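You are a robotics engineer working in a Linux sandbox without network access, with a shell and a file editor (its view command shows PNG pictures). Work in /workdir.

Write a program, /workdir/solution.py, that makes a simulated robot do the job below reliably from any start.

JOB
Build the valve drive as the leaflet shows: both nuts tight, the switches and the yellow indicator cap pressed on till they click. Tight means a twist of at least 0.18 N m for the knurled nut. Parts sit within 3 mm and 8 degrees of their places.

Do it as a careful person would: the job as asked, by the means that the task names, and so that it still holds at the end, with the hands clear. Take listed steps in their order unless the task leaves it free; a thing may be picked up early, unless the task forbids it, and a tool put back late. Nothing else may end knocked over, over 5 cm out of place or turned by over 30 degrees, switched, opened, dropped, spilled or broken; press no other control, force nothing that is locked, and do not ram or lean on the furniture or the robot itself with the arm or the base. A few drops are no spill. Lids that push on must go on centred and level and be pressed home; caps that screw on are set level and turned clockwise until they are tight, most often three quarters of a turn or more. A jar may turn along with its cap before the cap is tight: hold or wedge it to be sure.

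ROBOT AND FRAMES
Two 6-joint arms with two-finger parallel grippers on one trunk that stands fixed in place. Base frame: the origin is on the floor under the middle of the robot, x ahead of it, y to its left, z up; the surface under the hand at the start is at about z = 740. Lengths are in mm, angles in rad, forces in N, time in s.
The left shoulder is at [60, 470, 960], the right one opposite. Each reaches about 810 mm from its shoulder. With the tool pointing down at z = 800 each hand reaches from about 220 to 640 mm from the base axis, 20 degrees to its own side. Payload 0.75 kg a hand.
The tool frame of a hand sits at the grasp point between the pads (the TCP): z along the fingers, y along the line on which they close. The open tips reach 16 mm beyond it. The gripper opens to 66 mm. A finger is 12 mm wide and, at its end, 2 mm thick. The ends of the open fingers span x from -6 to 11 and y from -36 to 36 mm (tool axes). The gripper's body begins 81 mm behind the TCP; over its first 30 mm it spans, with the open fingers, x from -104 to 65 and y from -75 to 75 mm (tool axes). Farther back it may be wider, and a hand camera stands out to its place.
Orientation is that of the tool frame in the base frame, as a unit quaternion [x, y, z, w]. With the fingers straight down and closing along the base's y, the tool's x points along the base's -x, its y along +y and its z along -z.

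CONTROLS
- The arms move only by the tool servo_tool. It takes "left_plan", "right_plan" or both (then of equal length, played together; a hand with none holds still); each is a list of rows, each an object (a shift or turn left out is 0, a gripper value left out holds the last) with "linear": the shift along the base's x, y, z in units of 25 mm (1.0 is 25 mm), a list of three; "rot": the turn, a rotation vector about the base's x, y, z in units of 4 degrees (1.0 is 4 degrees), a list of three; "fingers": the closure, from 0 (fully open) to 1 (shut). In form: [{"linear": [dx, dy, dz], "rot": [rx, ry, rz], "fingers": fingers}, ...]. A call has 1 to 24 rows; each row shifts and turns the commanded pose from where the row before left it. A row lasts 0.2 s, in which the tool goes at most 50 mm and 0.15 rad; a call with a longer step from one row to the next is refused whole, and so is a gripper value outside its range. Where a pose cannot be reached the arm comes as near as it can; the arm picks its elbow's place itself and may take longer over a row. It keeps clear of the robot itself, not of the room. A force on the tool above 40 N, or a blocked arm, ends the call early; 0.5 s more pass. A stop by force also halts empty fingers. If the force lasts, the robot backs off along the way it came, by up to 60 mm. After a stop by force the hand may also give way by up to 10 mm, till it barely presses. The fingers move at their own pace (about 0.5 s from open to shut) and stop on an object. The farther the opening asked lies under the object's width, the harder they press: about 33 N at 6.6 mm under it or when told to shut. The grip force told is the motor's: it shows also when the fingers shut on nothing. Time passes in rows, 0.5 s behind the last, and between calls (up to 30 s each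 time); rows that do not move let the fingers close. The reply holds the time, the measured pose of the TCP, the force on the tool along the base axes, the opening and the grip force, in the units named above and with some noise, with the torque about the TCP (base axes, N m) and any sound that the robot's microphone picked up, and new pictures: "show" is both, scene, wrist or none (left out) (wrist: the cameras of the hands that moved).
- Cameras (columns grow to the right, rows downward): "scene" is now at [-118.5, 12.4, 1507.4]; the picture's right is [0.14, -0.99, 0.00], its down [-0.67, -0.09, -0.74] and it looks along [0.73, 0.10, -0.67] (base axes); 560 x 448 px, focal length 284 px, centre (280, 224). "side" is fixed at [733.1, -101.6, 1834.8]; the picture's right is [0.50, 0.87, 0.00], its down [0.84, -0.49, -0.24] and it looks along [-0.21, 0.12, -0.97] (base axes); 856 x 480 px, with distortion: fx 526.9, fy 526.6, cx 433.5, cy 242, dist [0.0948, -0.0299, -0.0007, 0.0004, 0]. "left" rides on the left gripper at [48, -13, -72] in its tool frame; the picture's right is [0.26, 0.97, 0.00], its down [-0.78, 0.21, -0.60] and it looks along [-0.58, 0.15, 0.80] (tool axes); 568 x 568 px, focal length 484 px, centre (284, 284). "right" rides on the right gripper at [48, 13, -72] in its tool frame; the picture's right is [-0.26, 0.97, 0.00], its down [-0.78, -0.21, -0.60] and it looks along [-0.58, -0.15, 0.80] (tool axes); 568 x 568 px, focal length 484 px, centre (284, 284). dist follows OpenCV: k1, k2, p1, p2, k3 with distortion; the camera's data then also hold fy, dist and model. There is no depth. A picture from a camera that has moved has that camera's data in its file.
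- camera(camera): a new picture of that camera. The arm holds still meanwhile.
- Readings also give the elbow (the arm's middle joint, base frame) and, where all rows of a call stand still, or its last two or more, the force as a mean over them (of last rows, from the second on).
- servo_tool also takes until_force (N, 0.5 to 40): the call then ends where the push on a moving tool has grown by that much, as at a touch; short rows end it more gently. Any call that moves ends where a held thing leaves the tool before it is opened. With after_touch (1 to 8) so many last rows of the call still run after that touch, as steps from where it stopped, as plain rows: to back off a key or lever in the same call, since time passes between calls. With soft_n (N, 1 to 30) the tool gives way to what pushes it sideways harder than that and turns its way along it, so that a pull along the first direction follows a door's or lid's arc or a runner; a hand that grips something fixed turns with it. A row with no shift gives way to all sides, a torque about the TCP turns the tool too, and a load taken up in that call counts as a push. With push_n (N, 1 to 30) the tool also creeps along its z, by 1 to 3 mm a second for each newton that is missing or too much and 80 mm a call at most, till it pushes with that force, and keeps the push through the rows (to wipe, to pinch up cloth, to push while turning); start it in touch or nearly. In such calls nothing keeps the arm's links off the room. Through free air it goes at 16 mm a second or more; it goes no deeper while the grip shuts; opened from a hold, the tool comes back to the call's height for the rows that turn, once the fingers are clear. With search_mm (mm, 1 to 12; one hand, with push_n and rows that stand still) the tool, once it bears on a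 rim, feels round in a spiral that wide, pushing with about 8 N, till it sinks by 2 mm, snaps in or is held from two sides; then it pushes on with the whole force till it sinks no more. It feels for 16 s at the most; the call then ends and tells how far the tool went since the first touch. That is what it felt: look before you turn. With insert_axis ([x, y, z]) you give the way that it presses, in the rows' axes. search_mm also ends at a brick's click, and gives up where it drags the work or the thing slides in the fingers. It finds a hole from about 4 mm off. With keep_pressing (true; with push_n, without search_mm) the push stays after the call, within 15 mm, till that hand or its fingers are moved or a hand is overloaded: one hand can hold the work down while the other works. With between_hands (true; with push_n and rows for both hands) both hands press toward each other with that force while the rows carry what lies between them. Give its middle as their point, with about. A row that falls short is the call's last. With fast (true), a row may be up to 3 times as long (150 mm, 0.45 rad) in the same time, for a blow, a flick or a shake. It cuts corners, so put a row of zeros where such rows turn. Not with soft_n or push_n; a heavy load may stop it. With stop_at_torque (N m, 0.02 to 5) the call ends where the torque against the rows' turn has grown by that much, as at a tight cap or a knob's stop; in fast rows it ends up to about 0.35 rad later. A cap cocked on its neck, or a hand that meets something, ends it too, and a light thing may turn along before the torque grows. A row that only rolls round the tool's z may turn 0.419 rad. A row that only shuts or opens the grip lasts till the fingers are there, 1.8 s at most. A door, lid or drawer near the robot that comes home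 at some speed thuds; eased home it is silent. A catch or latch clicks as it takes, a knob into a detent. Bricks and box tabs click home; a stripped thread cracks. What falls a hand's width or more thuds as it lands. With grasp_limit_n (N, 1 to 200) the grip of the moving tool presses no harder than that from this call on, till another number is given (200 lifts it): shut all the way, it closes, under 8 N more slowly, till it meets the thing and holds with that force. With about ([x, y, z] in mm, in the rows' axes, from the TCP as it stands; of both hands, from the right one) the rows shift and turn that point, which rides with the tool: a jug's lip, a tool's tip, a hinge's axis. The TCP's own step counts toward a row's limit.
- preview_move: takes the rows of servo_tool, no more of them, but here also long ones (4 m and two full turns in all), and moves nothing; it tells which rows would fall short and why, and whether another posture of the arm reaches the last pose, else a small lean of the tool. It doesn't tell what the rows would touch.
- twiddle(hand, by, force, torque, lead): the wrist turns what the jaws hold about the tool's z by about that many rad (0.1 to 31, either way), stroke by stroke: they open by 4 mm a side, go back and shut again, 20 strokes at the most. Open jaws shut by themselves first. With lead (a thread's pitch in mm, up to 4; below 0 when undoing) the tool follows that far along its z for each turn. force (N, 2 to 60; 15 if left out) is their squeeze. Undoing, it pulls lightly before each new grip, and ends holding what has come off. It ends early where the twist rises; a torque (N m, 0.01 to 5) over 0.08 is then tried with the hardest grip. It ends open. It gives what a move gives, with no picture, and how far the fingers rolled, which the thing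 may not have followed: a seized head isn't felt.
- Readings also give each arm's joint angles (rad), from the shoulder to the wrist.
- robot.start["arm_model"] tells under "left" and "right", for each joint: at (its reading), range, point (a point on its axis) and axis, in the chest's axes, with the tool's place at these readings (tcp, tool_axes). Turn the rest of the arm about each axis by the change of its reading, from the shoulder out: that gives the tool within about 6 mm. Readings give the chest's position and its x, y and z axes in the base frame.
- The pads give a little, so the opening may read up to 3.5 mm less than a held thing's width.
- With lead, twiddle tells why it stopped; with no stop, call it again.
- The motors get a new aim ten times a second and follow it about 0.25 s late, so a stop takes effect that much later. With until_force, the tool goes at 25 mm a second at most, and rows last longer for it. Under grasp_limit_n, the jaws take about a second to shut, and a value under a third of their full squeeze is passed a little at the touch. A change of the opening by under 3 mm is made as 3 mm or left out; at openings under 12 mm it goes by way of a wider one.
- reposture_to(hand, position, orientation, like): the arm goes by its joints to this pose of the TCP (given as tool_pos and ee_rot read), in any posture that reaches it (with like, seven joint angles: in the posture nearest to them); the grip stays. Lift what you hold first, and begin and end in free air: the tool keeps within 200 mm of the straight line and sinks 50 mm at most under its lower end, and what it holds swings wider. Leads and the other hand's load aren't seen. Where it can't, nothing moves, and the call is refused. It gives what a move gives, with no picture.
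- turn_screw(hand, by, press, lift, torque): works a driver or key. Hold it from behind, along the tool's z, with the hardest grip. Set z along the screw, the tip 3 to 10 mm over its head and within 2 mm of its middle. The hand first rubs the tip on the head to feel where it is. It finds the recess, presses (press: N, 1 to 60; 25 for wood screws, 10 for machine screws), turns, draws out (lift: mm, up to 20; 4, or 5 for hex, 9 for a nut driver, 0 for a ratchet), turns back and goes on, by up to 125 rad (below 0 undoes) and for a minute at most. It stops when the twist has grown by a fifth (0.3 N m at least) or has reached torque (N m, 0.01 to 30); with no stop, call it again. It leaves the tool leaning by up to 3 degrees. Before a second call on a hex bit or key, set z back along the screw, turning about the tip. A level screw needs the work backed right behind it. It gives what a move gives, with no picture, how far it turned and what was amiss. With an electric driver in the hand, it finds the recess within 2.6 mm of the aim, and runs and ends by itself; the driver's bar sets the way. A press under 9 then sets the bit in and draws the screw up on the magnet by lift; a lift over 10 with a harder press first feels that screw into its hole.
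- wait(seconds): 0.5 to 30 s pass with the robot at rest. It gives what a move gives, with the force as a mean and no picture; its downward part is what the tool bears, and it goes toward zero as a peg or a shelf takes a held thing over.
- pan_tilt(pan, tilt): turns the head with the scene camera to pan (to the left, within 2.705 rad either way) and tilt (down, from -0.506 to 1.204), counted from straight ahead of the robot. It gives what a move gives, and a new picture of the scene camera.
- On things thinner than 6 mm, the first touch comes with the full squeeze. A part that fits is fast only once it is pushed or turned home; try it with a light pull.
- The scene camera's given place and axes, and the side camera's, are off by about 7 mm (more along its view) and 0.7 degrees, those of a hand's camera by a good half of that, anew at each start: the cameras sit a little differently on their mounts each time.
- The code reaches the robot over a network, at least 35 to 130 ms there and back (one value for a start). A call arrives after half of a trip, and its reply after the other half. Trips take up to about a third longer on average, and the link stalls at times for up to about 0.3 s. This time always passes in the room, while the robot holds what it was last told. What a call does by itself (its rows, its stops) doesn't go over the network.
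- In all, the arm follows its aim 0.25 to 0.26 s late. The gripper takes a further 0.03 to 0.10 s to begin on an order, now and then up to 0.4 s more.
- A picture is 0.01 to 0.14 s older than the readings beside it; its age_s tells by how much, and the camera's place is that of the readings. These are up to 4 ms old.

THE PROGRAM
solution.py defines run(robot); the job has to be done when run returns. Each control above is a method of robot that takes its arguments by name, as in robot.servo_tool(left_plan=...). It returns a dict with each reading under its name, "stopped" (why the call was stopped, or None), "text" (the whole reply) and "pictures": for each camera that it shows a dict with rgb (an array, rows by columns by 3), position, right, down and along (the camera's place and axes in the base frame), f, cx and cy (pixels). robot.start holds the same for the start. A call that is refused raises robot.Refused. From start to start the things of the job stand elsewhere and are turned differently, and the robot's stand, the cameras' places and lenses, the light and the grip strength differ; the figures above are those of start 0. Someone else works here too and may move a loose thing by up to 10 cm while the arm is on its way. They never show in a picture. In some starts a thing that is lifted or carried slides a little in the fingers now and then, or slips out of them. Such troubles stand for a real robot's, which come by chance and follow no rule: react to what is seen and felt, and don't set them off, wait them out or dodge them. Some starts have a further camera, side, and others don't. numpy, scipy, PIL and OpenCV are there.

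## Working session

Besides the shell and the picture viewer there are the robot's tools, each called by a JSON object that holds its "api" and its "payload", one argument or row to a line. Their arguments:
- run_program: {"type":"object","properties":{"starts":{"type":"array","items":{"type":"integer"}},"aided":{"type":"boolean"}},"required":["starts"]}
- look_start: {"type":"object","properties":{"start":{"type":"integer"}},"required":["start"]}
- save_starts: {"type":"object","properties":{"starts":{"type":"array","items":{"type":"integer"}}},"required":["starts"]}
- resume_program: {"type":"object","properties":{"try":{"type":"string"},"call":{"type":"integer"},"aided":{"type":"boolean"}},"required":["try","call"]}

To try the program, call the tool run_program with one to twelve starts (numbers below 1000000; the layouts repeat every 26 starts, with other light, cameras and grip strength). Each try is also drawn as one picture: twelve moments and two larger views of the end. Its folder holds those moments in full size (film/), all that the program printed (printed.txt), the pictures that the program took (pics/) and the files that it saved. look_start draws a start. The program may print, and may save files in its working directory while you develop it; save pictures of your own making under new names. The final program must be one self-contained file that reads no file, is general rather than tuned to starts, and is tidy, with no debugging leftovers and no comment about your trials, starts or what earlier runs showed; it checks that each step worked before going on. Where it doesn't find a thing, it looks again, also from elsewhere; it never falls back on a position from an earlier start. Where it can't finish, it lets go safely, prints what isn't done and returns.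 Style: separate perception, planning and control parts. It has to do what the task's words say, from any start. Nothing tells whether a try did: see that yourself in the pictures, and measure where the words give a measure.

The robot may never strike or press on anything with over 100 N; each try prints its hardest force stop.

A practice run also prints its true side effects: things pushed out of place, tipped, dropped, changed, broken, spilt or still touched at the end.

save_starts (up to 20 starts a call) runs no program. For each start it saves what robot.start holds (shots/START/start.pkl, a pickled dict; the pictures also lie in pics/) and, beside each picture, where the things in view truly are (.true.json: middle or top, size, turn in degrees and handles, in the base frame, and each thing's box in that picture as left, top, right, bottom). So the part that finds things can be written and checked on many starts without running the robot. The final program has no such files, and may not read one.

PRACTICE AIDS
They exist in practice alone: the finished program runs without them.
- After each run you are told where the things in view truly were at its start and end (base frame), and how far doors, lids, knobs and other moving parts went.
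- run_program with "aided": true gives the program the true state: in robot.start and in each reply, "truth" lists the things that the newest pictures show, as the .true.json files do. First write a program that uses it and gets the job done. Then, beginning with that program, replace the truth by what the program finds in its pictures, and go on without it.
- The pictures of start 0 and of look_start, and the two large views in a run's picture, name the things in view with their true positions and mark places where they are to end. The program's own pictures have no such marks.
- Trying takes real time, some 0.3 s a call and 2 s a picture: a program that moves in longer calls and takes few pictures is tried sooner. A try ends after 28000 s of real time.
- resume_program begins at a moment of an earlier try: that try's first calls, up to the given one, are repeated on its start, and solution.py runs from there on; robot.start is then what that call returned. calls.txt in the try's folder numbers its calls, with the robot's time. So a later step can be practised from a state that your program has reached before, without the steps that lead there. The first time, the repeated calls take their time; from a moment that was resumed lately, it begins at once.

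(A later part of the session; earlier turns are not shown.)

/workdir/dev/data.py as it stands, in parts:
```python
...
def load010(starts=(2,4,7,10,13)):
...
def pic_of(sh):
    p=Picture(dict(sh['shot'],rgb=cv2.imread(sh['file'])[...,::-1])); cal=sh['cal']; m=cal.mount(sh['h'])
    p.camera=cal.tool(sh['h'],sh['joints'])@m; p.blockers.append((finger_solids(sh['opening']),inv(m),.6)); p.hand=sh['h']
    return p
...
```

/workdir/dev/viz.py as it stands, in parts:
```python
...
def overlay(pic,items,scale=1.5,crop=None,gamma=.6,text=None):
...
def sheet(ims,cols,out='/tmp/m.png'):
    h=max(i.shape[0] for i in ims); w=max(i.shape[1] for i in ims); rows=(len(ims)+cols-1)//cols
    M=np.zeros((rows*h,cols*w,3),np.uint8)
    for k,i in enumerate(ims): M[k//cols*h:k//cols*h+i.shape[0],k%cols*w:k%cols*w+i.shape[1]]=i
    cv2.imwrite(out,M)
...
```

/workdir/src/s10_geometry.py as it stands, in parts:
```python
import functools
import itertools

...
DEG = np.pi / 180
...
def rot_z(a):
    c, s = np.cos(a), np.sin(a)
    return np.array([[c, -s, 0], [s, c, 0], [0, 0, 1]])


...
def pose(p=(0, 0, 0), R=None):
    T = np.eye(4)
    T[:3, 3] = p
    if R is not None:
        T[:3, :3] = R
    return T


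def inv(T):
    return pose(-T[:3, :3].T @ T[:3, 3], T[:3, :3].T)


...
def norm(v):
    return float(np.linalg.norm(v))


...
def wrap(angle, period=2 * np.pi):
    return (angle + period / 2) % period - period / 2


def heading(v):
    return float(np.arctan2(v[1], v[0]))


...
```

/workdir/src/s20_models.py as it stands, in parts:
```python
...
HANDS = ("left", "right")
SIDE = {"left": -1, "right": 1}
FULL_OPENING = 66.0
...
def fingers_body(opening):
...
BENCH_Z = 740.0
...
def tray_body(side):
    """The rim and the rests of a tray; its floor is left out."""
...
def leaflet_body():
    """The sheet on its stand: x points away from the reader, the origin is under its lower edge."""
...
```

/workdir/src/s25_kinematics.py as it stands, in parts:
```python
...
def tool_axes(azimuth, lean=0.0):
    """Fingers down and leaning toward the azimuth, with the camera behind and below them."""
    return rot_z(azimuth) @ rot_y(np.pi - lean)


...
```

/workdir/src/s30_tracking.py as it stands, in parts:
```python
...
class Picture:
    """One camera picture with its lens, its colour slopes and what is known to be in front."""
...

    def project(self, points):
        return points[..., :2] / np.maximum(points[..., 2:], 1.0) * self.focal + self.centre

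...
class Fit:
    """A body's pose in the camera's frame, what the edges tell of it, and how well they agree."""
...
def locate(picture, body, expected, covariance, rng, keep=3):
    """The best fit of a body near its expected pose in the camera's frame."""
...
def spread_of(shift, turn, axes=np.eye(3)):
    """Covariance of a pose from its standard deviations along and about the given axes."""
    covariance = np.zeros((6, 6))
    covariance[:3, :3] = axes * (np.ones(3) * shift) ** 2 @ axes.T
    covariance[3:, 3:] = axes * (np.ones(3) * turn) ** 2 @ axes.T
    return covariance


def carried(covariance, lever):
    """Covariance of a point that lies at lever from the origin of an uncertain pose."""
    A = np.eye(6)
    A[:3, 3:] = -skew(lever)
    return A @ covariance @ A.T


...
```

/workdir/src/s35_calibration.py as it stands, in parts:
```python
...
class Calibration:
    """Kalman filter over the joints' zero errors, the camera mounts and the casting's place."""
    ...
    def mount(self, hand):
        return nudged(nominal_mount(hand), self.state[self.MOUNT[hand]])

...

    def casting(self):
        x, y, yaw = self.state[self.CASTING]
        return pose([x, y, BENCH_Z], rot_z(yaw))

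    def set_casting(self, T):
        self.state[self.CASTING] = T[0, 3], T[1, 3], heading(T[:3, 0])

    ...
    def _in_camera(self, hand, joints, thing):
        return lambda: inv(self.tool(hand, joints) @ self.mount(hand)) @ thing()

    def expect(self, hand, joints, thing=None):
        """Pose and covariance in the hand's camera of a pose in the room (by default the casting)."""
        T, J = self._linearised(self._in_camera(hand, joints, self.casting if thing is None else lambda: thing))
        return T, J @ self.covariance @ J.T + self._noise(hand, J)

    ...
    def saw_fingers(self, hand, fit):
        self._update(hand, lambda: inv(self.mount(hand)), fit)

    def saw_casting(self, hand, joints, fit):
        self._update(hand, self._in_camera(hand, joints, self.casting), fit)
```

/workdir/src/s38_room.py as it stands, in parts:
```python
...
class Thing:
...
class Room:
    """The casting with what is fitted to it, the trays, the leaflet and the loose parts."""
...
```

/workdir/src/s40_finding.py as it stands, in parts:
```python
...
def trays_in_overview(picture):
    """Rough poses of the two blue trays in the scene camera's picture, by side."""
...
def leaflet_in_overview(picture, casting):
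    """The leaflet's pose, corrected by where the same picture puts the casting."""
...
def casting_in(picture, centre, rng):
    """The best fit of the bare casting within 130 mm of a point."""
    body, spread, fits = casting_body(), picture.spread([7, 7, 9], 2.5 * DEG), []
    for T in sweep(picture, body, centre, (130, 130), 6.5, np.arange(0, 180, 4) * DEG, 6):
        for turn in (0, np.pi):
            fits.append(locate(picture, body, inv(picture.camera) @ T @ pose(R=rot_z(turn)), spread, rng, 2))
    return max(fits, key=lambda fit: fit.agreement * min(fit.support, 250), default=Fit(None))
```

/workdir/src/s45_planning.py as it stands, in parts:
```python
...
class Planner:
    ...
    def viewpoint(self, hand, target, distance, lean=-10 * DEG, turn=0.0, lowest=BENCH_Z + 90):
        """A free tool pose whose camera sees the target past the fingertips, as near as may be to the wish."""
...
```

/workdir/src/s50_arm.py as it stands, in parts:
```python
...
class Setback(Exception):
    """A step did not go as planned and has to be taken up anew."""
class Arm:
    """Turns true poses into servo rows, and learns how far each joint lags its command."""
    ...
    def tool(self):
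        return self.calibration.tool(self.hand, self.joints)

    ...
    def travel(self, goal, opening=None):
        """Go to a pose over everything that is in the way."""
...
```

```bash
cd /workdir && cat src/s50_arm.py dev/rig.py dev/viz.py dev/data.py tools/plan_test.py tools/mont.py
```

```text
from s45_planning import *  # LINK

# =====================================================================================
# Control: one arm, moved in spite of its friction and sag
# =====================================================================================


class Setback(Exception):
    """A step did not go as planned and has to be taken up anew."""


class Arm:
    """Turns true poses into servo rows, and learns how far each joint lags its command."""

    FRICTION = np.array([1.8, 13.0, 6.5, 2.0, 2.0, 1.5]) * 1e-3      # lag of a moving joint
    SAG = np.array([0.0, -19.0, -7.0, 0.0, -3.0, 0.0]) * 1e-3        # command minus angle, without friction

    def __init__(self, robot, hand, planner):
        self.robot, self.hand, self.planner = robot, hand, planner
        self.room, self.calibration = planner.room, planner.room.calibration
        self.sag = self.SAG.copy()
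        self.held, self.in_hand = None, None       # a part, and its pose in the tool frame
        self.take(robot.start)
        self.command, self.synced = forward(hand, self.joints), False

    def take(self, reply):
        hand = self.hand
        reading = pose(reply[hand + "_tool_pos"], Rotation.from_quat(reply[hand + "_ee_rot"]).as_matrix())
        self.joints = inverse(hand, reading)
        self.opening = float(reply[hand + "_gripper_width"])
        self.force = np.array(reply[hand + "_force"], float)
        self.torque = np.array(reply[hand + "_wrist_torque"], float)
        self.stopped, self.text = reply["stopped"], reply["text"]
        if self.stopped:
            self.command, self.synced = reading, False

    @property
    def tool(self):
        return self.calibration.tool(self.hand, self.joints)

    def joints_for(self, T):
        return inverse(self.hand, T) - self.calibration.offsets(self.hand)

    def sync(self):
        """Make the command known again after the robot has changed it. Only in free air."""
        goal = forward(self.hand, self.joints + self.SAG)
        try:
            self.take(self.robot.reposture_to(
                hand=self.hand, position=goal[:3, 3].tolist(),
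                orientation=Rotation.from_matrix(goal[:3, :3]).as_quat().tolist(),
                like=np.insert(self.joints, 2, 0.0).tolist()))
        except self.robot.Refused:
            return
        if not self.stopped:
            self.command, self.sag, self.synced = goal, self.SAG.copy(), True

    def play(self, commands, opening=None, **options):
        """Send one row for each commanded pose; False if the robot stopped early."""
        for first in range(0, len(commands), 24):
            rows = []
            for command in commands[first:first + 24]:
                step = gap(command, self.command)
                rows.append({"linear": (step[:3] / 25).tolist(), "rot": (step[3:] / (4 * DEG)).tolist()})
                self.command = command
            if opening is not None and first == 0:
                rows[0]["fingers"] = float(np.clip(1 - opening / FULL_OPENING, 0, 1))
            self.take(self.robot.servo_tool(**{self.hand + "_plan": rows}, **options))
            if self.stopped:
                return False
        return True

    def grip(self, opening, **options):
        return self.play([self.command], opening, **options)

    def spaced(self, joint_path, stride):
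        """Commanded poses along a path of commanded joint angles, at most a stride apart."""
        fine = [self.command]
        joint_path = [inverse(self.hand, self.command)] + list(joint_path)
        for a, b in zip(joint_path, joint_path[1:]):
            count = int(np.abs(b - a).max() / 0.02) + 1
            fine += [forward(self.hand, a + (b - a) * (i + 1) / count) for i in range(count)]
        steps = np.array([gap(b, a) for a, b in zip(fine, fine[1:])])
        way = np.r_[0, np.cumsum(np.maximum(np.linalg.norm(steps[:, :3], axis=1) / stride,
                                            np.linalg.norm(steps[:, 3:], axis=1) / 0.14) + 1e-9)]
        commands = []
        for mark in np.linspace(0, way[-1], int(way[-1]) + 2)[1:]:
            i = min(np.searchsorted(way, mark) - 1, len(steps) - 1)
            commands.append(nudged(fine[i], steps[i] * (mark - way[i]) / (way[i + 1] - way[i])))
        return commands

    def led(self, joint_path):
        """The commands that take the joints along the path, each led by its lag; and how each moved last."""
        lead = inverse(self.hand, self.command) - self.joints
        lead = np.clip(lead, self.sag - self.FRICTION - 0.004, self.sag + self.FRICTION + 0.004)
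        reached, commands, sense = self.joints.copy(), [], np.zeros(6)
        for joints in joint_path:
            sense = np.where(np.abs(joints - reached) > 1e-3, np.sign(joints - reached), sense)
            moving = (np.abs(joints - reached) > 1e-3) | ((joints - reached) * sense > 0)
            reached = np.where(moving, joints, reached)
            commands.append(reached + np.where(sense != 0, self.sag + sense * self.FRICTION, lead))
        return commands, sense

    def follow(self, joint_path, stride=45.0, opening=None, learn=0.7, **options):
        """Move through joint angles, learning the sag from the error at the end (in free air only)."""
        before = self.joints
        commands, sense = self.led(joint_path)
        if not self.play(self.spaced(commands, stride), opening, **options):
            return False
        lead = inverse(self.hand, self.command) - self.joints
        short = sense * (joint_path[-1] - self.joints) > 0
        slid = short | (sense * (self.joints - before) > 2e-3) | ((sense != 0) & (len(joint_path) > 1))
        surprise = np.where(slid, lead - sense * self.FRICTION - self.sag, 0)
        surprise[1] *= 1.0 if sense[1] > 0 else 0.3
        self.sag = self.sag + learn * np.clip(surprise, -0.03, 0.03)
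        return True

    def straight(self, goal, start=None):
        """Joint angles along the straight way to a pose."""
        start = self.tool if start is None else start
        step = gap(goal, start)
        count = int(max(norm(step[:3]) / 8, norm(step[3:]) / 0.08)) + 1
        return [self.joints_for(nudged(start, step * (i + 1) / count)) for i in range(count)]

    def move(self, goal, stride=25.0, opening=None, **options):
        return self.follow(self.straight(goal), stride, opening, **options)

    def skin(self, opening):
        """Points on the gripper and on what it holds (tool frame)."""
        points = list(gripper_points(self.hand, round(opening)))
        if self.held:
            points.append(apply(self.in_hand, np.vstack([self.held.corners, self.held.body.points[::3]])))
        return np.vstack(points)

    def travel(self, goal, opening=None):
        """Go to a pose over everything that is in the way."""
        if not self.synced:
            self.sync()
        skin = self.skin(max(self.opening, opening or 0))
        path = self.planner.route(self.hand, self.joints, self.joints_for(goal), skin, self.held)
        if path is None:
            raise Setback("no free way for the %s hand" % self.hand)
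        if not self.follow(path, opening=opening):
            raise Setback("the %s hand was stopped on its way" % self.hand)

    def settle(self, goal, point=TIP, side=0.7, height=1.5, turn=1.0 * DEG, tries=4):
        """Bring a point of the tool onto its place under goal, by the joints that stick least."""
        scale = 1 / np.array([side, side, height, turn, turn, turn])
        for attempt in range(tries + 1):
            T, J = forward(self.hand, self.joints + self.calibration.offsets(self.hand), True)
            J[:3] -= skew(T[:3, :3] @ point) @ J[3:]
            error = np.r_[apply(goal, point) - apply(T, point), gap(goal, T)[3:]] * scale
            if max(norm(error[:2]), abs(error[2]), norm(error[3:])) < 1:
                return True
            if attempt == tries:
                return False
            lead = inverse(self.hand, self.command) - self.joints - self.sag
            options = []
            for used in ([0, 3, 4, 5], [0, 2, 3, 4, 5], [0, 1, 3, 4, 5], [0, 1, 2, 3, 4, 5]):
                A = J[:, used] * scale[:, None]
                change = np.zeros(6)
                change[used] = np.linalg.solve(A.T @ A + np.eye(len(used)) / 0.05 ** 2, A.T @ error)
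                reversals = (change * lead < 0) @ [0, 0.9, 0.35, 0, 0, 0]
                options.append((norm(error - (J @ change) * scale) + reversals + 0.1 * len(used), change))
            if not self.follow([self.joints + min(options, key=lambda option: option[0])[1]], learn=0.45):
                return False

    def picture(self):
        """A new picture of this hand's camera, placed by the calibration."""
        picture = Picture(self.robot.camera(camera=self.hand)["pictures"][self.hand])
        self.joints = inverse(self.hand, picture.reading @ inv(nominal_mount(self.hand)))
        picture.hand, picture.joints = self.hand, self.joints
        self.calibration.drift(self.hand, self.joints)
        mount = self.calibration.mount(self.hand)
        picture.camera = self.tool @ mount
        picture.blockers.append((finger_solids(self.opening), inv(mount), 0.6))
        return picture
import sys,pickle,time; sys.path.insert(0,'/workdir/src'); sys.path.insert(0,'/workdir/dev')
from s50_arm import *
np.set_printoptions(precision=1,suppress=True,linewidth=200)
class Spy:
    "robot wrapper: keeps the newest truth and shots"
    def __init__(s,robot):
        s.r=robot; s.start=robot.start; s.Refused=robot.Refused; s.truth={}; s.last=None; s.n=0; s.t=0; s.note(robot.start)
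    def note(s,r):
        s.t=r.get('time_s',s.t)
        if r.get('truth'):
            s.now=r['truth']
            for t in r['truth']:
                k=t['name']; L=s.truth.setdefault(k,[])
                two=k in('spacer sleeve','switch cam','knurled nut','limit switch')
                d=[np.linalg.norm(np.subtract(t['centre'],o['centre'])) for o in L]
                if d and (not two or min(d)<5 or len(L)==2): L[int(np.argmin(d))]=t
                else: L.append(t)
    def __getattr__(s,k):
        f=getattr(s.r,k)
        def g(**kw):
            r=f(**kw); s.n+=1; s.note(r); s.last=r; return r
        return g
def tpose(t): return pose(t['centre'][:2]+[t['foot_top_z'][0]],rot_z(t['yaw']*DEG))
def aim_camera(hand,target,R,dist,off=25):
    "tool pose whose camera sees target at dist, off deg from the tool axis"
    m=nominal_mount(hand); d=unit(np.array([-np.sin(off*DEG),-m[1,3]/110,np.cos(off*DEG)]))
    return pose(np.asarray(target)-R@(m[:3,3]+d*dist),R)
import sys; sys.path.insert(0,'/workdir/src')
from s30_tracking import *
def overlay(pic,items,scale=1.5,crop=None,gamma=.6,text=None):
    im=(255*(pic.rgb[...,::-1]/255.)**gamma).astype(np.uint8)
    im=cv2.resize(im,None,fx=scale,fy=scale,interpolation=cv2.INTER_CUBIC)
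    for it in items:
        body,T=it[:2]; col=it[2] if len(it)>2 else (0,0,255)
        px=visible_edges(pic,body,T)[2]
        for u in (px+.5)*scale-.5: cv2.circle(im,tuple(np.round(u*8).astype(int)),6,col,-1,cv2.LINE_AA,3)
    if crop is not None:
        x0,y0,x1,y1=[int(c*scale) for c in crop]; im=im[max(y0,0):y1,max(x0,0):x1].copy()
    if text: cv2.putText(im,text,(4,16),0,.5,(0,255,255),1,cv2.LINE_AA)
    return im
def sheet(ims,cols,out='/tmp/m.png'):
    h=max(i.shape[0] for i in ims); w=max(i.shape[1] for i in ims); rows=(len(ims)+cols-1)//cols
    M=np.zeros((rows*h,cols*w,3),np.uint8)
    for k,i in enumerate(ims): M[k//cols*h:k//cols*h+i.shape[0],k%cols*w:k%cols*w+i.shape[1]]=i
    cv2.imwrite(out,M)
def bundle(build,dims,free,views,prior_w=None,rounds=3,verbose=True):
    """views: dict(pic,T,exp,cov,arg). Adjusts dims[free] and all poses."""
    for rd in range(rounds):
        obs=[]; H=np.zeros((len(free),)*2); g=np.zeros(len(free)); cache={}
        def B(arg,k=None):
            if (arg,k) not in cache:
                d=dict(dims)
                if k: d[k]+=.01
                cache[arg,k]=build(d,arg)
            return cache[arg,k]
        for v in views:
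            b=B(v.get('arg')); f=refine(v['pic'],b,v['T'],v['exp'],v['cov'],(4,3) if rd else (6,4,3)); v['T']=T=f.pose; v['fit']=f
            idx,seen,px,n,w=visible_edges(v['pic'],b,T)
            if len(idx)<8: continue
            place,st=edge_candidates(v['pic'],px,n,4); sp=max(.8,2.2-.35*rd)
            sh=st*np.exp(-.5*(place/sp)**2); sh/=sh.sum(1,keepdims=True)+.15; W=w*sh.sum(1)/2; r=(sh*place).sum(1)/np.maximum(sh.sum(1),1e-9)
            J=edge_jacobian(v['pic'],seen,n,T[:3,3]); eye=inv(T)[:3,3]
            D=np.array([((v['pic'].project(apply(T,B(v.get('arg'),k).edges(eye)[0][idx]))-px)*n).sum(1)/.01 for k in free]).T
            P=np.linalg.inv(v['cov']); A=(J.T*W)@J+P; C=(J.T*W)@D; bp=J.T@(W*r)+P@gap(v['exp'],T)
            H+=(D.T*W)@D-C.T@np.linalg.solve(A,C); g+=D.T@(W*r)-C.T@np.linalg.solve(A,bp); obs.append((v,A,C,bp))
        H+=np.eye(len(free))*2; s=np.linalg.solve(H,g)
        for k,x in zip(free,s): dims[k]+=x
        for v,A,C,bp in obs: v['T']=nudged(v['T'],np.linalg.solve(A,bp-C@s))
        if verbose: print(rd,'agree %.3f'%np.mean([v['fit'].agreement for v in views]),'step %.2f'%np.abs(s).max())
    sd=np.sqrt(np.diag(np.linalg.inv(H)))
    print(' '.join('%s=%.2f(%.2f)'%(k,dims[k],e) for k,e in zip(free,sd)))
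import sys,glob,re; sys.path.insert(0,'/workdir/dev')
from rig import *
from viz import *
def load010(starts=(2,4,7,10,13)):
    out=[]
    for s in starts:
        d=f'/workdir/runs/010_start{s}'; D=pickle.load(open(d+'/shots.pkl','rb')); cal=D['cal']
        import json
        js=[(f,json.load(open(f))) for f in sorted(glob.glob(d+'/pics/*.json')) if 'true' not in f and '000_' not in f]
        for sh in D['shots']:
            f=min((f for f in js if sh['h'] in f[0]),key=lambda f:norm(np.subtract(f[1]['position'],sh['shot']['position'])))[0]
            sh['file']=f[:-5]+'.png'; sh['start']=s; sh['cal']=cal; sh['all']=D['truth']; out.append(sh)
    return out
def pic_of(sh):
    p=Picture(dict(sh['shot'],rgb=cv2.imread(sh['file'])[...,::-1])); cal=sh['cal']; m=cal.mount(sh['h'])
    p.camera=cal.tool(sh['h'],sh['joints'])@m; p.blockers.append((finger_solids(sh['opening']),inv(m),.6)); p.hand=sh['h']
    return p
def target(sh,p):
    name=sh['tag'][5:]; L=[t for t in (sh['truth'] or []) if t['name']==name]
    if not L: return None
    return min(L,key=lambda t:norm(p.project(apply(inv(p.camera),t['centre']))-[284,330]))
def crop(sh,r=60,scale=2.5):
    p=pic_of(sh); t=target(sh,p)
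    if t is None: return None
    c=apply(inv(p.camera),t['centre']); u=p.project(c); r=r*484/c[2]/3.2
    M=np.array([[scale*60/r,0,0],[0,scale*60/r,0]]); M[:,2]=scale*60-M[0,0]*u
    im=cv2.warpAffine((255*(p.rgb[...,::-1]/255.)**.65).astype(np.uint8),M,(int(120*scale),)*2,flags=cv2.INTER_CUBIC)[::-1,::-1].copy()
    cv2.putText(im,'%d %s y%d t%d'%(sh['start'],sh['file'][-13:-9].strip('/_'),t['yaw'],t['tilt']),(2,12),0,.4,(0,255,255),1); return im
import sys,time; sys.path.insert(0,'/workdir/src'); sys.path.insert(0,'/workdir/tools')
from s45_planning import *
import json,glob
def things(s):
    th={}
    for f in glob.glob(f'/workdir/shots/{s}/pics/*.true.json'):
        for t in json.load(open(f))['things']: th[(t['name'],tuple(t['centre']))]=t
    return list(th.values())
NAMES={'drive motor':MOTOR,'small gear':GEARS[0],'medium gear':GEARS[1],'large gear':GEARS[2],'output wheel':WHEEL,'top plate':TOP_PLATE,'spacer sleeve':SLEEVE,'knurled nut':NUT,'limit switch':SWITCH,'indicator cap':CAP}
def room_of(s):
    cal=Calibration(); room=Room(cal); cams=list(CAMS); rng=np.random.default_rng(s)
    for t in things(s):
        if 'casting' in t['name']: cal.set_casting(pose(t['centre'],rot_z(t['yaw']*DEG))); room.casting_found=True; continue
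        k=NAMES.get(t['name']) or cams.pop(); R=rot_z(t['yaw']*DEG)
        if k is SWITCH and t['tilt']>45: R=R@rot_x(np.pi/2)
        room.parts.append(Thing(k.body,pose(np.array(t['centre'])-R[:,2]*t['size'][2]/2,R),k))
    c=cal.casting()[:3,3]
    for side in HANDS: room.trays[side]=Thing(tray_body(side),pose([c[0],c[1]-SIDE[side]*280,740]))
    room.leaflet=Thing(leaflet_body(),pose([c[0]+175,c[1]+30,740]))
    return room
if __name__=='__main__':
  for s in map(int,sys.argv[1:] or range(26)):
    room=room_of(s); room.trays_=room.trays; P=Planner(room); out=[]; t0=time.time()
    for step in STEPS:
        L=room.of_kind(step.kind)
        if not L: out.append('?'); continue
        part=L[0]; seat=room.calibration.casting()@step.seat; o=''
        for k in range(4):
            trays=room.trays
            if k==0:   # made-up trays may cut through parts
                part.pose=shifted(part.pose,Z*5*(room.floor(part.pose[:3,3])>742 and apply(part.pose,part.corners)[:,2].min()<743))
            tr=P.transfer(part,seat)
            if tr is None: o+='X'; break
            T=tr.goal@tr.grasp; o+='%s%d'%(tr.hand[0].upper(),round(np.degrees(np.arcsin(np.clip(-T[2,0],-1,1))))); part.pose=tr.goal
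            if tr.seated: break
        out.append(o); room.fit(step,part)
    print(s,'%.0fs'%(time.time()-t0),' '.join(out),flush=True)
import sys,cv2,numpy as np
# usage: mont.py out cols scale file[:rot][:x0,y0,x1,y1] ...
out,cols,sc=sys.argv[1],int(sys.argv[2]),float(sys.argv[3])
ims=[]
for a in sys.argv[4:]:
    p=a.split(':'); im=cv2.imread(p[0]); rot=False
    for o in p[1:]:
        if o=='r': rot=True
        elif o=='g': im=(255*(im/255.)**0.6).astype(np.uint8)
        elif o: x0,y0,x1,y1=map(int,o.split(',')); im=im[y0:y1,x0:x1]
    if rot: im=im[::-1,::-1]
    ims.append(cv2.resize(im,None,fx=sc,fy=sc,interpolation=cv2.INTER_CUBIC if sc>=1 else cv2.INTER_AREA))
h=max(i.shape[0] for i in ims); w=max(i.shape[1] for i in ims)
rows=(len(ims)+cols-1)//cols
M=np.zeros((rows*h,cols*w,3),np.uint8)
for k,i in enumerate(ims): M[k//cols*h:k//cols*h+i.shape[0],k%cols*w:k%cols*w+i.shape[1]]=i
cv2.imwrite(out,M)
```

View /workdir/start0/pics/000_scene.png

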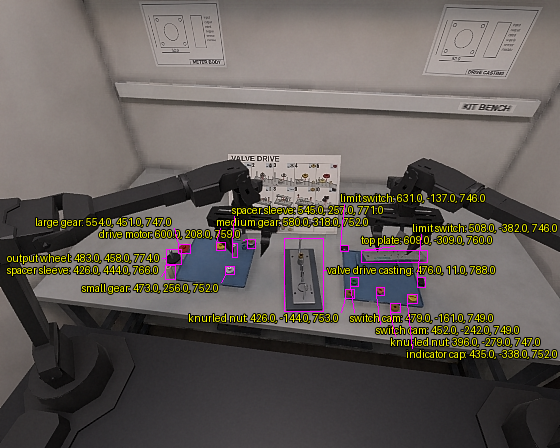

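```bash
cd /workdir && ls runs/010_start2 runs/010_start2/pics | head -60; cat runs/010_start2/solution.py 2>/dev/null | head -90; cat solution.py
```

```text
runs/010_start2:
calls.txt
film
film.png
pics
printed.txt
shots.pkl
solution.py

runs/010_start2/pics:
000_left.json
000_left.png
000_right.json
000_right.png
000_scene.json
000_scene.png
000_side.json
000_side.png
003_left.json
003_left.png
007_right.json
007_right.png
009_left.json
009_left.png
011_left.json
011_left.png
013_left.json
013_left.png
016_left.json
016_left.png
019_left.json
019_left.png
027_left.json
027_left.png
030_left.json
030_left.png
035_left.json
035_left.png
038_left.json
038_left.png
044_left.json
044_left.png
047_left.json
047_left.png
054_left.json
054_left.png
056_left.json
056_left.png
063_left.json
063_left.png
065_left.json
065_left.png
071_left.json
071_left.png
073_left.json
073_left.png
080_left.json
080_left.png
083_left.json
083_left.png
import sys; sys.path.insert(0,'/workdir/dev')
from rig import *
def run(robot):
    robot=Spy(robot); cal=Calibration(); rng=np.random.default_rng(0); shots=[]
    arms={h:Arm(robot,h,cal) for h in HANDS}; CAST=casting_body()
    cal.set_casting(tpose(robot.truth['valve drive casting'][0]))
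    def snap(a,tag,cast=False):
        p=a.picture(); ag=None
        if cast:
            exp,cov=cal.expect(a.hand,a.joints); f=locate(p,CAST,exp,cov,rng); ag=f.agreement
            if f.agreement>.6 and f.support>80: cal.saw_casting(a.hand,a.joints,f)
            print(tag,a.hand[0],'%.2f %d'%(ag,f.support),gap(f.pose,exp)*[1,1,1,57,57,57])
        sh={k:v for k,v in robot.last['pictures'][a.hand].items() if k!='rgb'}
        shots.append(dict(h=a.hand,tag=tag,n=robot.n,shot=sh,joints=a.joints,opening=a.opening,truth=robot.now))
        return p
    for h,a in arms.items():
        a.sync(); s=-SIDE[h]
        a.follow([a.joints_for(pose([330,s*500,990],tool_axes(0,-12*DEG)))])
        p=snap(a,'survey'); p.blockers=[]; exp=inv(nominal_mount(h))
        f=locate(p,fingers_body(a.opening),exp,carried(spread_of(3.5,.35*DEG),exp[:3,3]),rng); cal.saw_fingers(h,f)
    for h,a in arms.items():
        s=-SIDE[h]; home=a.joints
        for y in(330,170):
            a.follow([a.joints_for(pose([340,s*y,990],tool_axes(0,-12*DEG)))]); snap(a,'survey')
        c=cal.casting()[:3,3]+[0,0,40]
        for lean,roll,dist in((5,0,290),(35,35,230),(20,-70,230)):
            while True:
                T=aim_camera(h,c,tool_axes(bearing(h,c),lean*DEG,s*roll*DEG),dist)
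                if comfortable(h,T) or lean>60: break
                lean+=5; roll*=.8
            a.follow([a.joints_for(T)]); snap(a,'cast',True)
        err=[]
        for name,L in list(robot.truth.items()):
            for t in list(L):
                if 'casting' in name or (t['centre'][1]>c[1])!=(h=='left'): continue
                for k in range(2):
                    for it in range(200):
                        R=tool_axes(bearing(h,np.array(t['centre']))+rng.uniform(-.6,.6),rng.uniform(-20,10)*DEG if k==0 and it<100 else rng.uniform(10,40)*DEG,rng.uniform(-.8,.8))
                        T=aim_camera(h,t['centre'],R,rng.uniform(130,170+it*.5),rng.uniform(17,27))
                        if comfortable(h,T) and apply(T,gripper_points(66)[0])[:,2].min()>(835 if h=='left' else 800) and CAST.distance(apply(inv(cal.casting())@T,gripper_points(66)[0])).min()>25: break
                    else: continue
                    q=a.joints_for(T); up=np.array([0,-.13,0,0,.13,0])
                    a.follow([a.joints+up,q+up,q]); e0=gap(T,a.tool)[:3]; n=robot.n
                    if k==0: ok=a.settle(T); err.append('%s>%d%s'%(e0,robot.n-n,'' if ok else '!'))
                    snap(a,'part:'+name)
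        print(h,' '.join(err),a.lag*1e3)
        a.follow([a.joints+[0,-.2,0,0,.2,0],home])
    pickle.dump(dict(shots=shots,cal=cal,truth=robot.truth),open('shots.pkl','wb'))
import sys; sys.path.insert(0,'/workdir/dev')
from rig import *
def run(robot):
    rng=np.random.default_rng(int(abs(robot.start['left_tool_pos'][0])*10)); cal=Calibration(); log=[]
    arms={h:Arm(robot,h,cal) for h in HANDS}
    q0={}
    for h,a in arms.items():
        a.sync(); p=np.array([rng.uniform(450,540),-SIDE[h]*rng.uniform(200,260),900.])
        q0[h]=inverse(h,pose(p,tool_axes(bearing(h,p),rng.uniform(5,25)*DEG)))
        a.play(a.spaced([q0[h]],45))
    def go(qs,tag):
        plans={}
        for h,a in arms.items():
            rows=[]
            for q in qs:
                T=forward(h,q0[h]+q); st=gap(T,a.command); a.command=T
                rows.append({'linear':(st[:3]/25).tolist(),'rot':(st[3:]/(4*DEG)).tolist()})
            plans[h+'_plan']=rows
        note(robot.servo_tool(**plans),tag,qs[-1])
    def note(r,tag,q):
        for h,a in arms.items():
            a.take(r); log.append(dict(h=h,tag=tag,cmd=q0[h]+q,q=np.delete(r[h+'_joint angles'],2),T=a.reading,t=r['time_s'],st=r['stopped'],f=a.force))
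    for k in range(28):
        n=[1,3,6,14][k%4]; s=rng.choice([-1,1],6); s[1]=1
        q=rng.normal(size=6)*.005; d=s*np.array([14,40,30,25,25,25])*1e-3
        go([q-d,q-1.6*d,q-2*d,q-2*d,q-d]+[q-d+d*(i+1)/n for i in range(n)],('arrive',n,s))
        if k%8<4:
            go([q],('zero',n,s)); note(robot.wait(seconds=1),('wait',n,s),q)
        else:
            for i in range(3):
                q=q+s*.002; go([q],('inc',n,s))
    pickle.dump(log,open('log.pkl','wb'))
```

```bash
cd /workdir && cat > /tmp/a.py <<'E'
import sys; sys.path.insert(0,'/workdir/dev')
from data import *
S=load010()
from collections import Counter
print(Counter(s['tag'][:6] for s in S))
L=[s for s in S if s['tag'].startswith('surv')]
print(len(L),[ (s['start'],s['h']) for s in L])
sheet([overlay(pic_of(s),[],scale=.9,gamma=.7)[::-1,::-1] for s in L[:6]],3)
E
python3 /tmp/a.py
```

```text
Counter({'part:s': 50, 'survey': 30, 'cast': 30, 'part:l': 30, 'part:k': 20, 'part:d': 10, 'part:m': 10, 'part:o': 10, 'part:t': 10, 'part:i': 10})
30 [(2, 'left'), (2, 'right'), (2, 'left'), (2, 'left'), (2, 'right'), (2, 'right'), (4, 'left'), (4, 'right'), (4, 'left'), (4, 'left'), (4, 'right'), (4, 'right'), (7, 'left'), (7, 'right'), (7, 'left'), (7, 'left'), (7, 'right'), (7, 'right'), (10, 'left'), (10, 'right'), (10, 'left'), (10, 'left'), (10, 'right'), (10, 'right'), (13, 'left'), (13, 'right'), (13, 'left'), (13, 'left'), (13, 'right'), (13, 'right')]
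```

View /tmp/m.png

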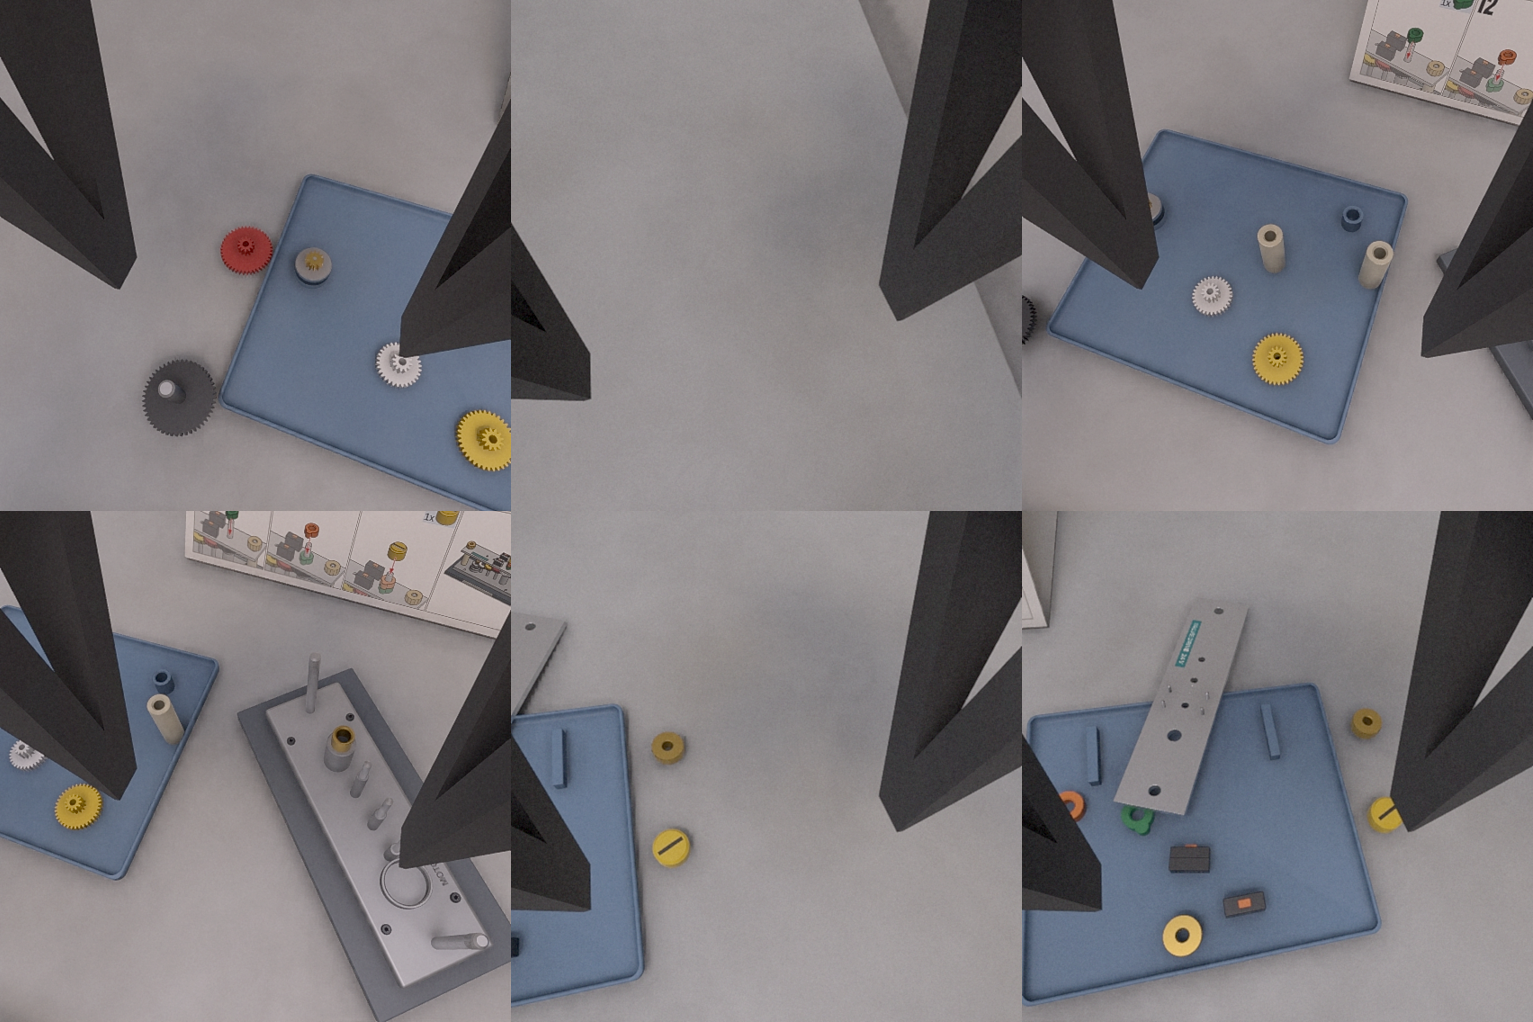

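```bash
cd /workdir && cat > src/s55_eyes.py <<'E'
from s50_arm import *  # LINK

# =====================================================================================
# Control: looking round
# =====================================================================================

PARKED = {hand: pose([300, -480 * SIDE[hand], 1010], tool_axes(0)) for hand in HANDS}


class Eyes:
    """Takes the hands' cameras to where they are needed and keeps the room up to date."""

    def __init__(self, robot, arms, planner):
        self.robot, self.arms, self.planner = robot, arms, planner
        self.room, self.calibration = planner.room, planner.room.calibration
        self.rng = np.random.default_rng(0)

    def use(self, hand):
        """This hand's arm, with the other one out of its way."""
        for other in self.arms.values():
            if other.hand != hand:
                self.park(other)
        return self.arms[hand]

    def park(self, arm):
        if norm(arm.tool[:3, 3] - PARKED[arm.hand][:3, 3]) > 60:
            arm.travel(PARKED[arm.hand])

    def view(self, hand, target, distance, **wishes):
        """A picture of a point with open fingers, or None if the hand cannot get one."""
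        T = self.planner.viewpoint(hand, np.asarray(target, float), distance, **wishes)
        if T is None:
            return None
        arm = self.use(hand)
        arm.travel(T, FULL_OPENING)
        return arm.picture()

    def learn_fingers(self, picture):
        arm = self.arms[picture.hand]
        expected = inv(self.calibration.mount(arm.hand))
        spread = carried(spread_of(3.5, 0.35 * DEG), expected[:3, 3])
        fit = locate(picture.bare(), fingers_body(arm.opening), expected, spread, self.rng)
        if fit.agreement > 0.55:
            self.calibration.saw_fingers(arm.hand, fit)
        return fit.agreement > 0.55

    def learn_casting(self, picture):
        """Fit the casting in a picture and correct the calibration by it."""
        expected, covariance = self.calibration.expect(picture.hand, picture.joints)
        fit = locate(picture, self.room.assembly, expected, 1.5 * covariance, self.rng)
        good = fit.agreement > 0.55 and fit.support > 40
        if good:
            self.calibration.saw_casting(picture.hand, picture.joints, fit)
            picture.camera = self.calibration.camera(picture.hand, picture.joints)
        return good

    def overview(self, attempt):
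        pan, tilt = ((0.0, 0.75), (0.15, 0.68), (-0.15, 0.82))[attempt]
        return Picture(self.robot.pan_tilt(pan=pan, tilt=tilt)["pictures"]["scene"])

    def find_casting(self, guess):
        for aside in (0, 110, -110):
            centre = guess + aside * Y
            for hand in sorted(HANDS, key=lambda hand: SIDE[hand] * centre[1]):
                picture = self.view(hand, centre, 330, lean=0.0, lowest=BENCH_Z + 150)
                fit = casting_in(picture, centre, self.rng) if picture else Fit(None)
                if fit.agreement > 0.65 and fit.support > 130:
                    self.calibration.set_casting(picture.camera @ fit.pose)
                    self.calibration.saw_casting(hand, picture.joints, fit)
                    self.room.casting_found = True
                    return hand
        raise Setback("the casting was not found")

    def calibrate(self, hand):
        """Look at the casting from several sides, which shows the zero errors of the joints."""
        centre, seen = self.calibration.casting()[:3, 3] + 40 * Z, 0
        for lean, turn, distance in ((0, 0, 300), (40, 25, 220), (15, -30, 220), (25, 0, 260), (10, 35, 260)):
            if seen < 3:
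                picture = self.view(hand, centre, distance, lean=lean * DEG, turn=SIDE[hand] * turn * DEG,
                                    lowest=BENCH_Z + 125)
                seen += bool(picture and self.learn_casting(picture))

    def learn_tray(self, picture, side):
        tray = self.room.trays[side]
        spread = picture.spread([12, 12, 3], np.array([0.6, 0.6, 4]) * DEG)
        fit = locate(picture, tray.body, inv(picture.camera) @ tray.pose, spread, self.rng)
        if fit.agreement > 0.6 and fit.support > tray.quality:
            T = picture.camera @ fit.pose
            tray.pose, tray.quality = pose([*T[:2, 3], BENCH_Z], rot_z(heading(T[:3, 0]))), fit.support

    def survey(self):
        """Find the furniture of the job and calibrate both hands."""
        room = self.room
        for arm in self.arms.values():
            self.park(arm)
        for attempt in range(3):
            overview = self.overview(attempt)
            trays = trays_in_overview(overview)
            if trays:
                break
        else:
            raise Setback("the trays were not found")
        room.trays = {side: Thing(tray_body(side), pose(T[:3, 3])) for side, T in trays.items()}
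        for arm in self.arms.values():
            if not self.learn_fingers(arm.picture()):
                picture = self.view(arm.hand, trays[arm.hand][:3, 3], 330, lowest=BENCH_Z + 150)
                if not (picture and self.learn_fingers(picture)):
                    raise Setback("the %s camera does not show its fingers" % arm.hand)
        first = self.find_casting((trays["left"][:3, 3] + trays["right"][:3, 3]) / 2 - 20 * X)
        casting = self.calibration.casting()
        leaflet = leaflet_in_overview(overview, casting)
        room.leaflet = Thing(leaflet_body(), pose(casting[:3, 3] + 175 * X) if leaflet is None else leaflet)
        for hand in sorted(HANDS, key=lambda hand: hand != first):
            self.calibrate(hand)
            self.scan(hand)

    def scan(self, side):
        centre = self.room.trays[side].pose[:3, 3]
        for dx, dy in ((0, -120), (0, 0), (0, 120), (-90, 0)):
            picture = self.view(side, centre + [dx, -SIDE[side] * dy, 0], 310)
            if picture:
                self.learn_tray(picture, side)
E
python3 - <<'E'
import re
p='/workdir/src/s30_tracking.py'; s=open(p).read()
s=s.replace('''    def project(self, points):
        return points[..., :2] / np''','''    def bare(self):
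        """The same picture with nothing known to be in front."""
        other = copy.copy(self)
        other.blockers = []
        return other

    def project(self, points):
        return points[..., :2] / np''')
open(p,'w').write(s)
p='/workdir/src/s10_geometry.py'; s=open(p).read()
s=s.replace('import functools\n','import copy\nimport functools\n'); open(p,'w').write(s)
p='/workdir/src/s35_calibration.py'; s=open(p).read()
s=s.replace('''    def casting(self):''','''    def camera(self, hand, joints):
        return self.tool(hand, joints) @ self.mount(hand)

    def casting(self):''').replace("inv(self.tool(hand, joints) @ self.mount(hand)) @ thing()","inv(self.camera(hand, joints)) @ thing()")
open(p,'w').write(s)
E
cat > dev/rig.py <<'E'
import sys,pickle,time,glob,os,importlib,traceback; sys.path.insert(0,'/workdir/src'); sys.path.insert(0,'/workdir/dev')
_last=sorted(os.path.basename(f)[:-3] for f in glob.glob('/workdir/src/s*.py'))[-1]
exec('from %s import *'%_last)
np.set_printoptions(precision=1,suppress=True,linewidth=200)
class Spy:
    "robot wrapper: keeps the newest truth, and a log of calls"
    def __init__(s,robot):
        s.r=robot; s.start=robot.start; s.Refused=robot.Refused; s.truth={}; s.last=None; s.n=0; s.t=0; s.now=None; s.note(robot.start)
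        s.calls=[]; s.shots=[]; s.notes=[]; s.tag=''; s.arms={}
    def note(s,r):
        s.t=r.get('time_s',s.t)
        if r.get('truth'):
            s.now=r['truth']
            for t in r['truth']:
                k=t['name']; L=s.truth.setdefault(k,[])
                two=k in('spacer sleeve','switch cam','knurled nut','limit switch')
                d=[np.linalg.norm(np.subtract(t['centre'],o['centre'])) for o in L]
                if d and (not two or min(d)<5 or len(L)==2): L[int(np.argmin(d))]=t
                else: L.append(t)
    def __getattr__(s,k):
        f=getattr(s.r,k)
        def g(**kw):
            r=f(**kw); s.n+=1; s.note(r); s.last=r
            fr=sys._getframe(1); st=[]
            while fr and len(st)<9: st.append(fr.f_code.co_name); fr=fr.f_back
            s.calls.append(dict(n=s.n,name=k,stack=st,tag=s.tag,kw=kw,r={a:b for a,b in r.items() if a not in('pictures',)},
                cmd={h:a.command.copy() for h,a in s.arms.items()},sag={h:a.sag.copy() for h,a in s.arms.items()},
                state=next(iter(s.arms.values())).calibration.state.copy() if s.arms else None))
            return r
        return g
    def watch(s,arms):
        s.arms=arms
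        for a in arms.values():
            def pic(a=a,f=a.picture):
                p=f(); sh={k:v for k,v in s.last['pictures'][a.hand].items() if k!='rgb'}
                fr=sys._getframe(1); st=[]
                while fr and len(st)<7: st.append(fr.f_code.co_name); fr=fr.f_back
                room=a.room
                s.shots.append(dict(h=a.hand,tag=s.tag,stack=st,n=s.n,shot=sh,joints=a.joints,opening=a.opening,truth=s.last.get('truth'),cal=copy.deepcopy(a.calibration),
                    held=a.held.kind.name if a.held else None,in_hand=a.in_hand,parts=[(q.kind.name,q.pose) for q in room.parts],fitted=[STEPS.index(f) for f in room.fitted],
                    trays={k:t.pose for k,t in room.trays.items()},leaflet=room.leaflet.pose if room.leaflet else None))
                return p
            a.picture=pic
    def save(s,**more):
        pickle.dump(dict(calls=s.calls,shots=s.shots,truth=s.truth,notes=s.notes,**more),open('log.pkl','wb'))
def tpose(t): return pose(t['centre'][:2]+[t['foot_top_z'][0]],rot_z(t['yaw']*DEG))
E
cat > solution.py <<'E'
import sys; sys.path.insert(0,'/workdir/dev')
from rig import *
def run(robot):
    robot=Spy(robot); room=Room(Calibration()); planner=Planner(room)
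    arms={h:Arm(robot,h,planner) for h in HANDS}; robot.watch(arms); eyes=Eyes(robot,arms,planner)
    try:
        eyes.survey()
        for a in arms.values(): eyes.park(a)
    except Exception: print(traceback.format_exc()[-400:])
    robot.save(cal=room.calibration,trays={k:t.pose for k,t in room.trays.items()},leaflet=room.leaflet.pose if room.leaflet else None)
    t=robot.truth['valve drive casting'][0]; c=room.calibration.casting()
    print(robot.n,robot.t,c[:2,3]-t['centre'][:2],'%.1f'%wrap(heading(c[:3,0])/DEG-t['yaw'],360),[round(t.quality) for t in room.trays.values()])
E
python3 -c "import solution"
```

```text
(no output)
```

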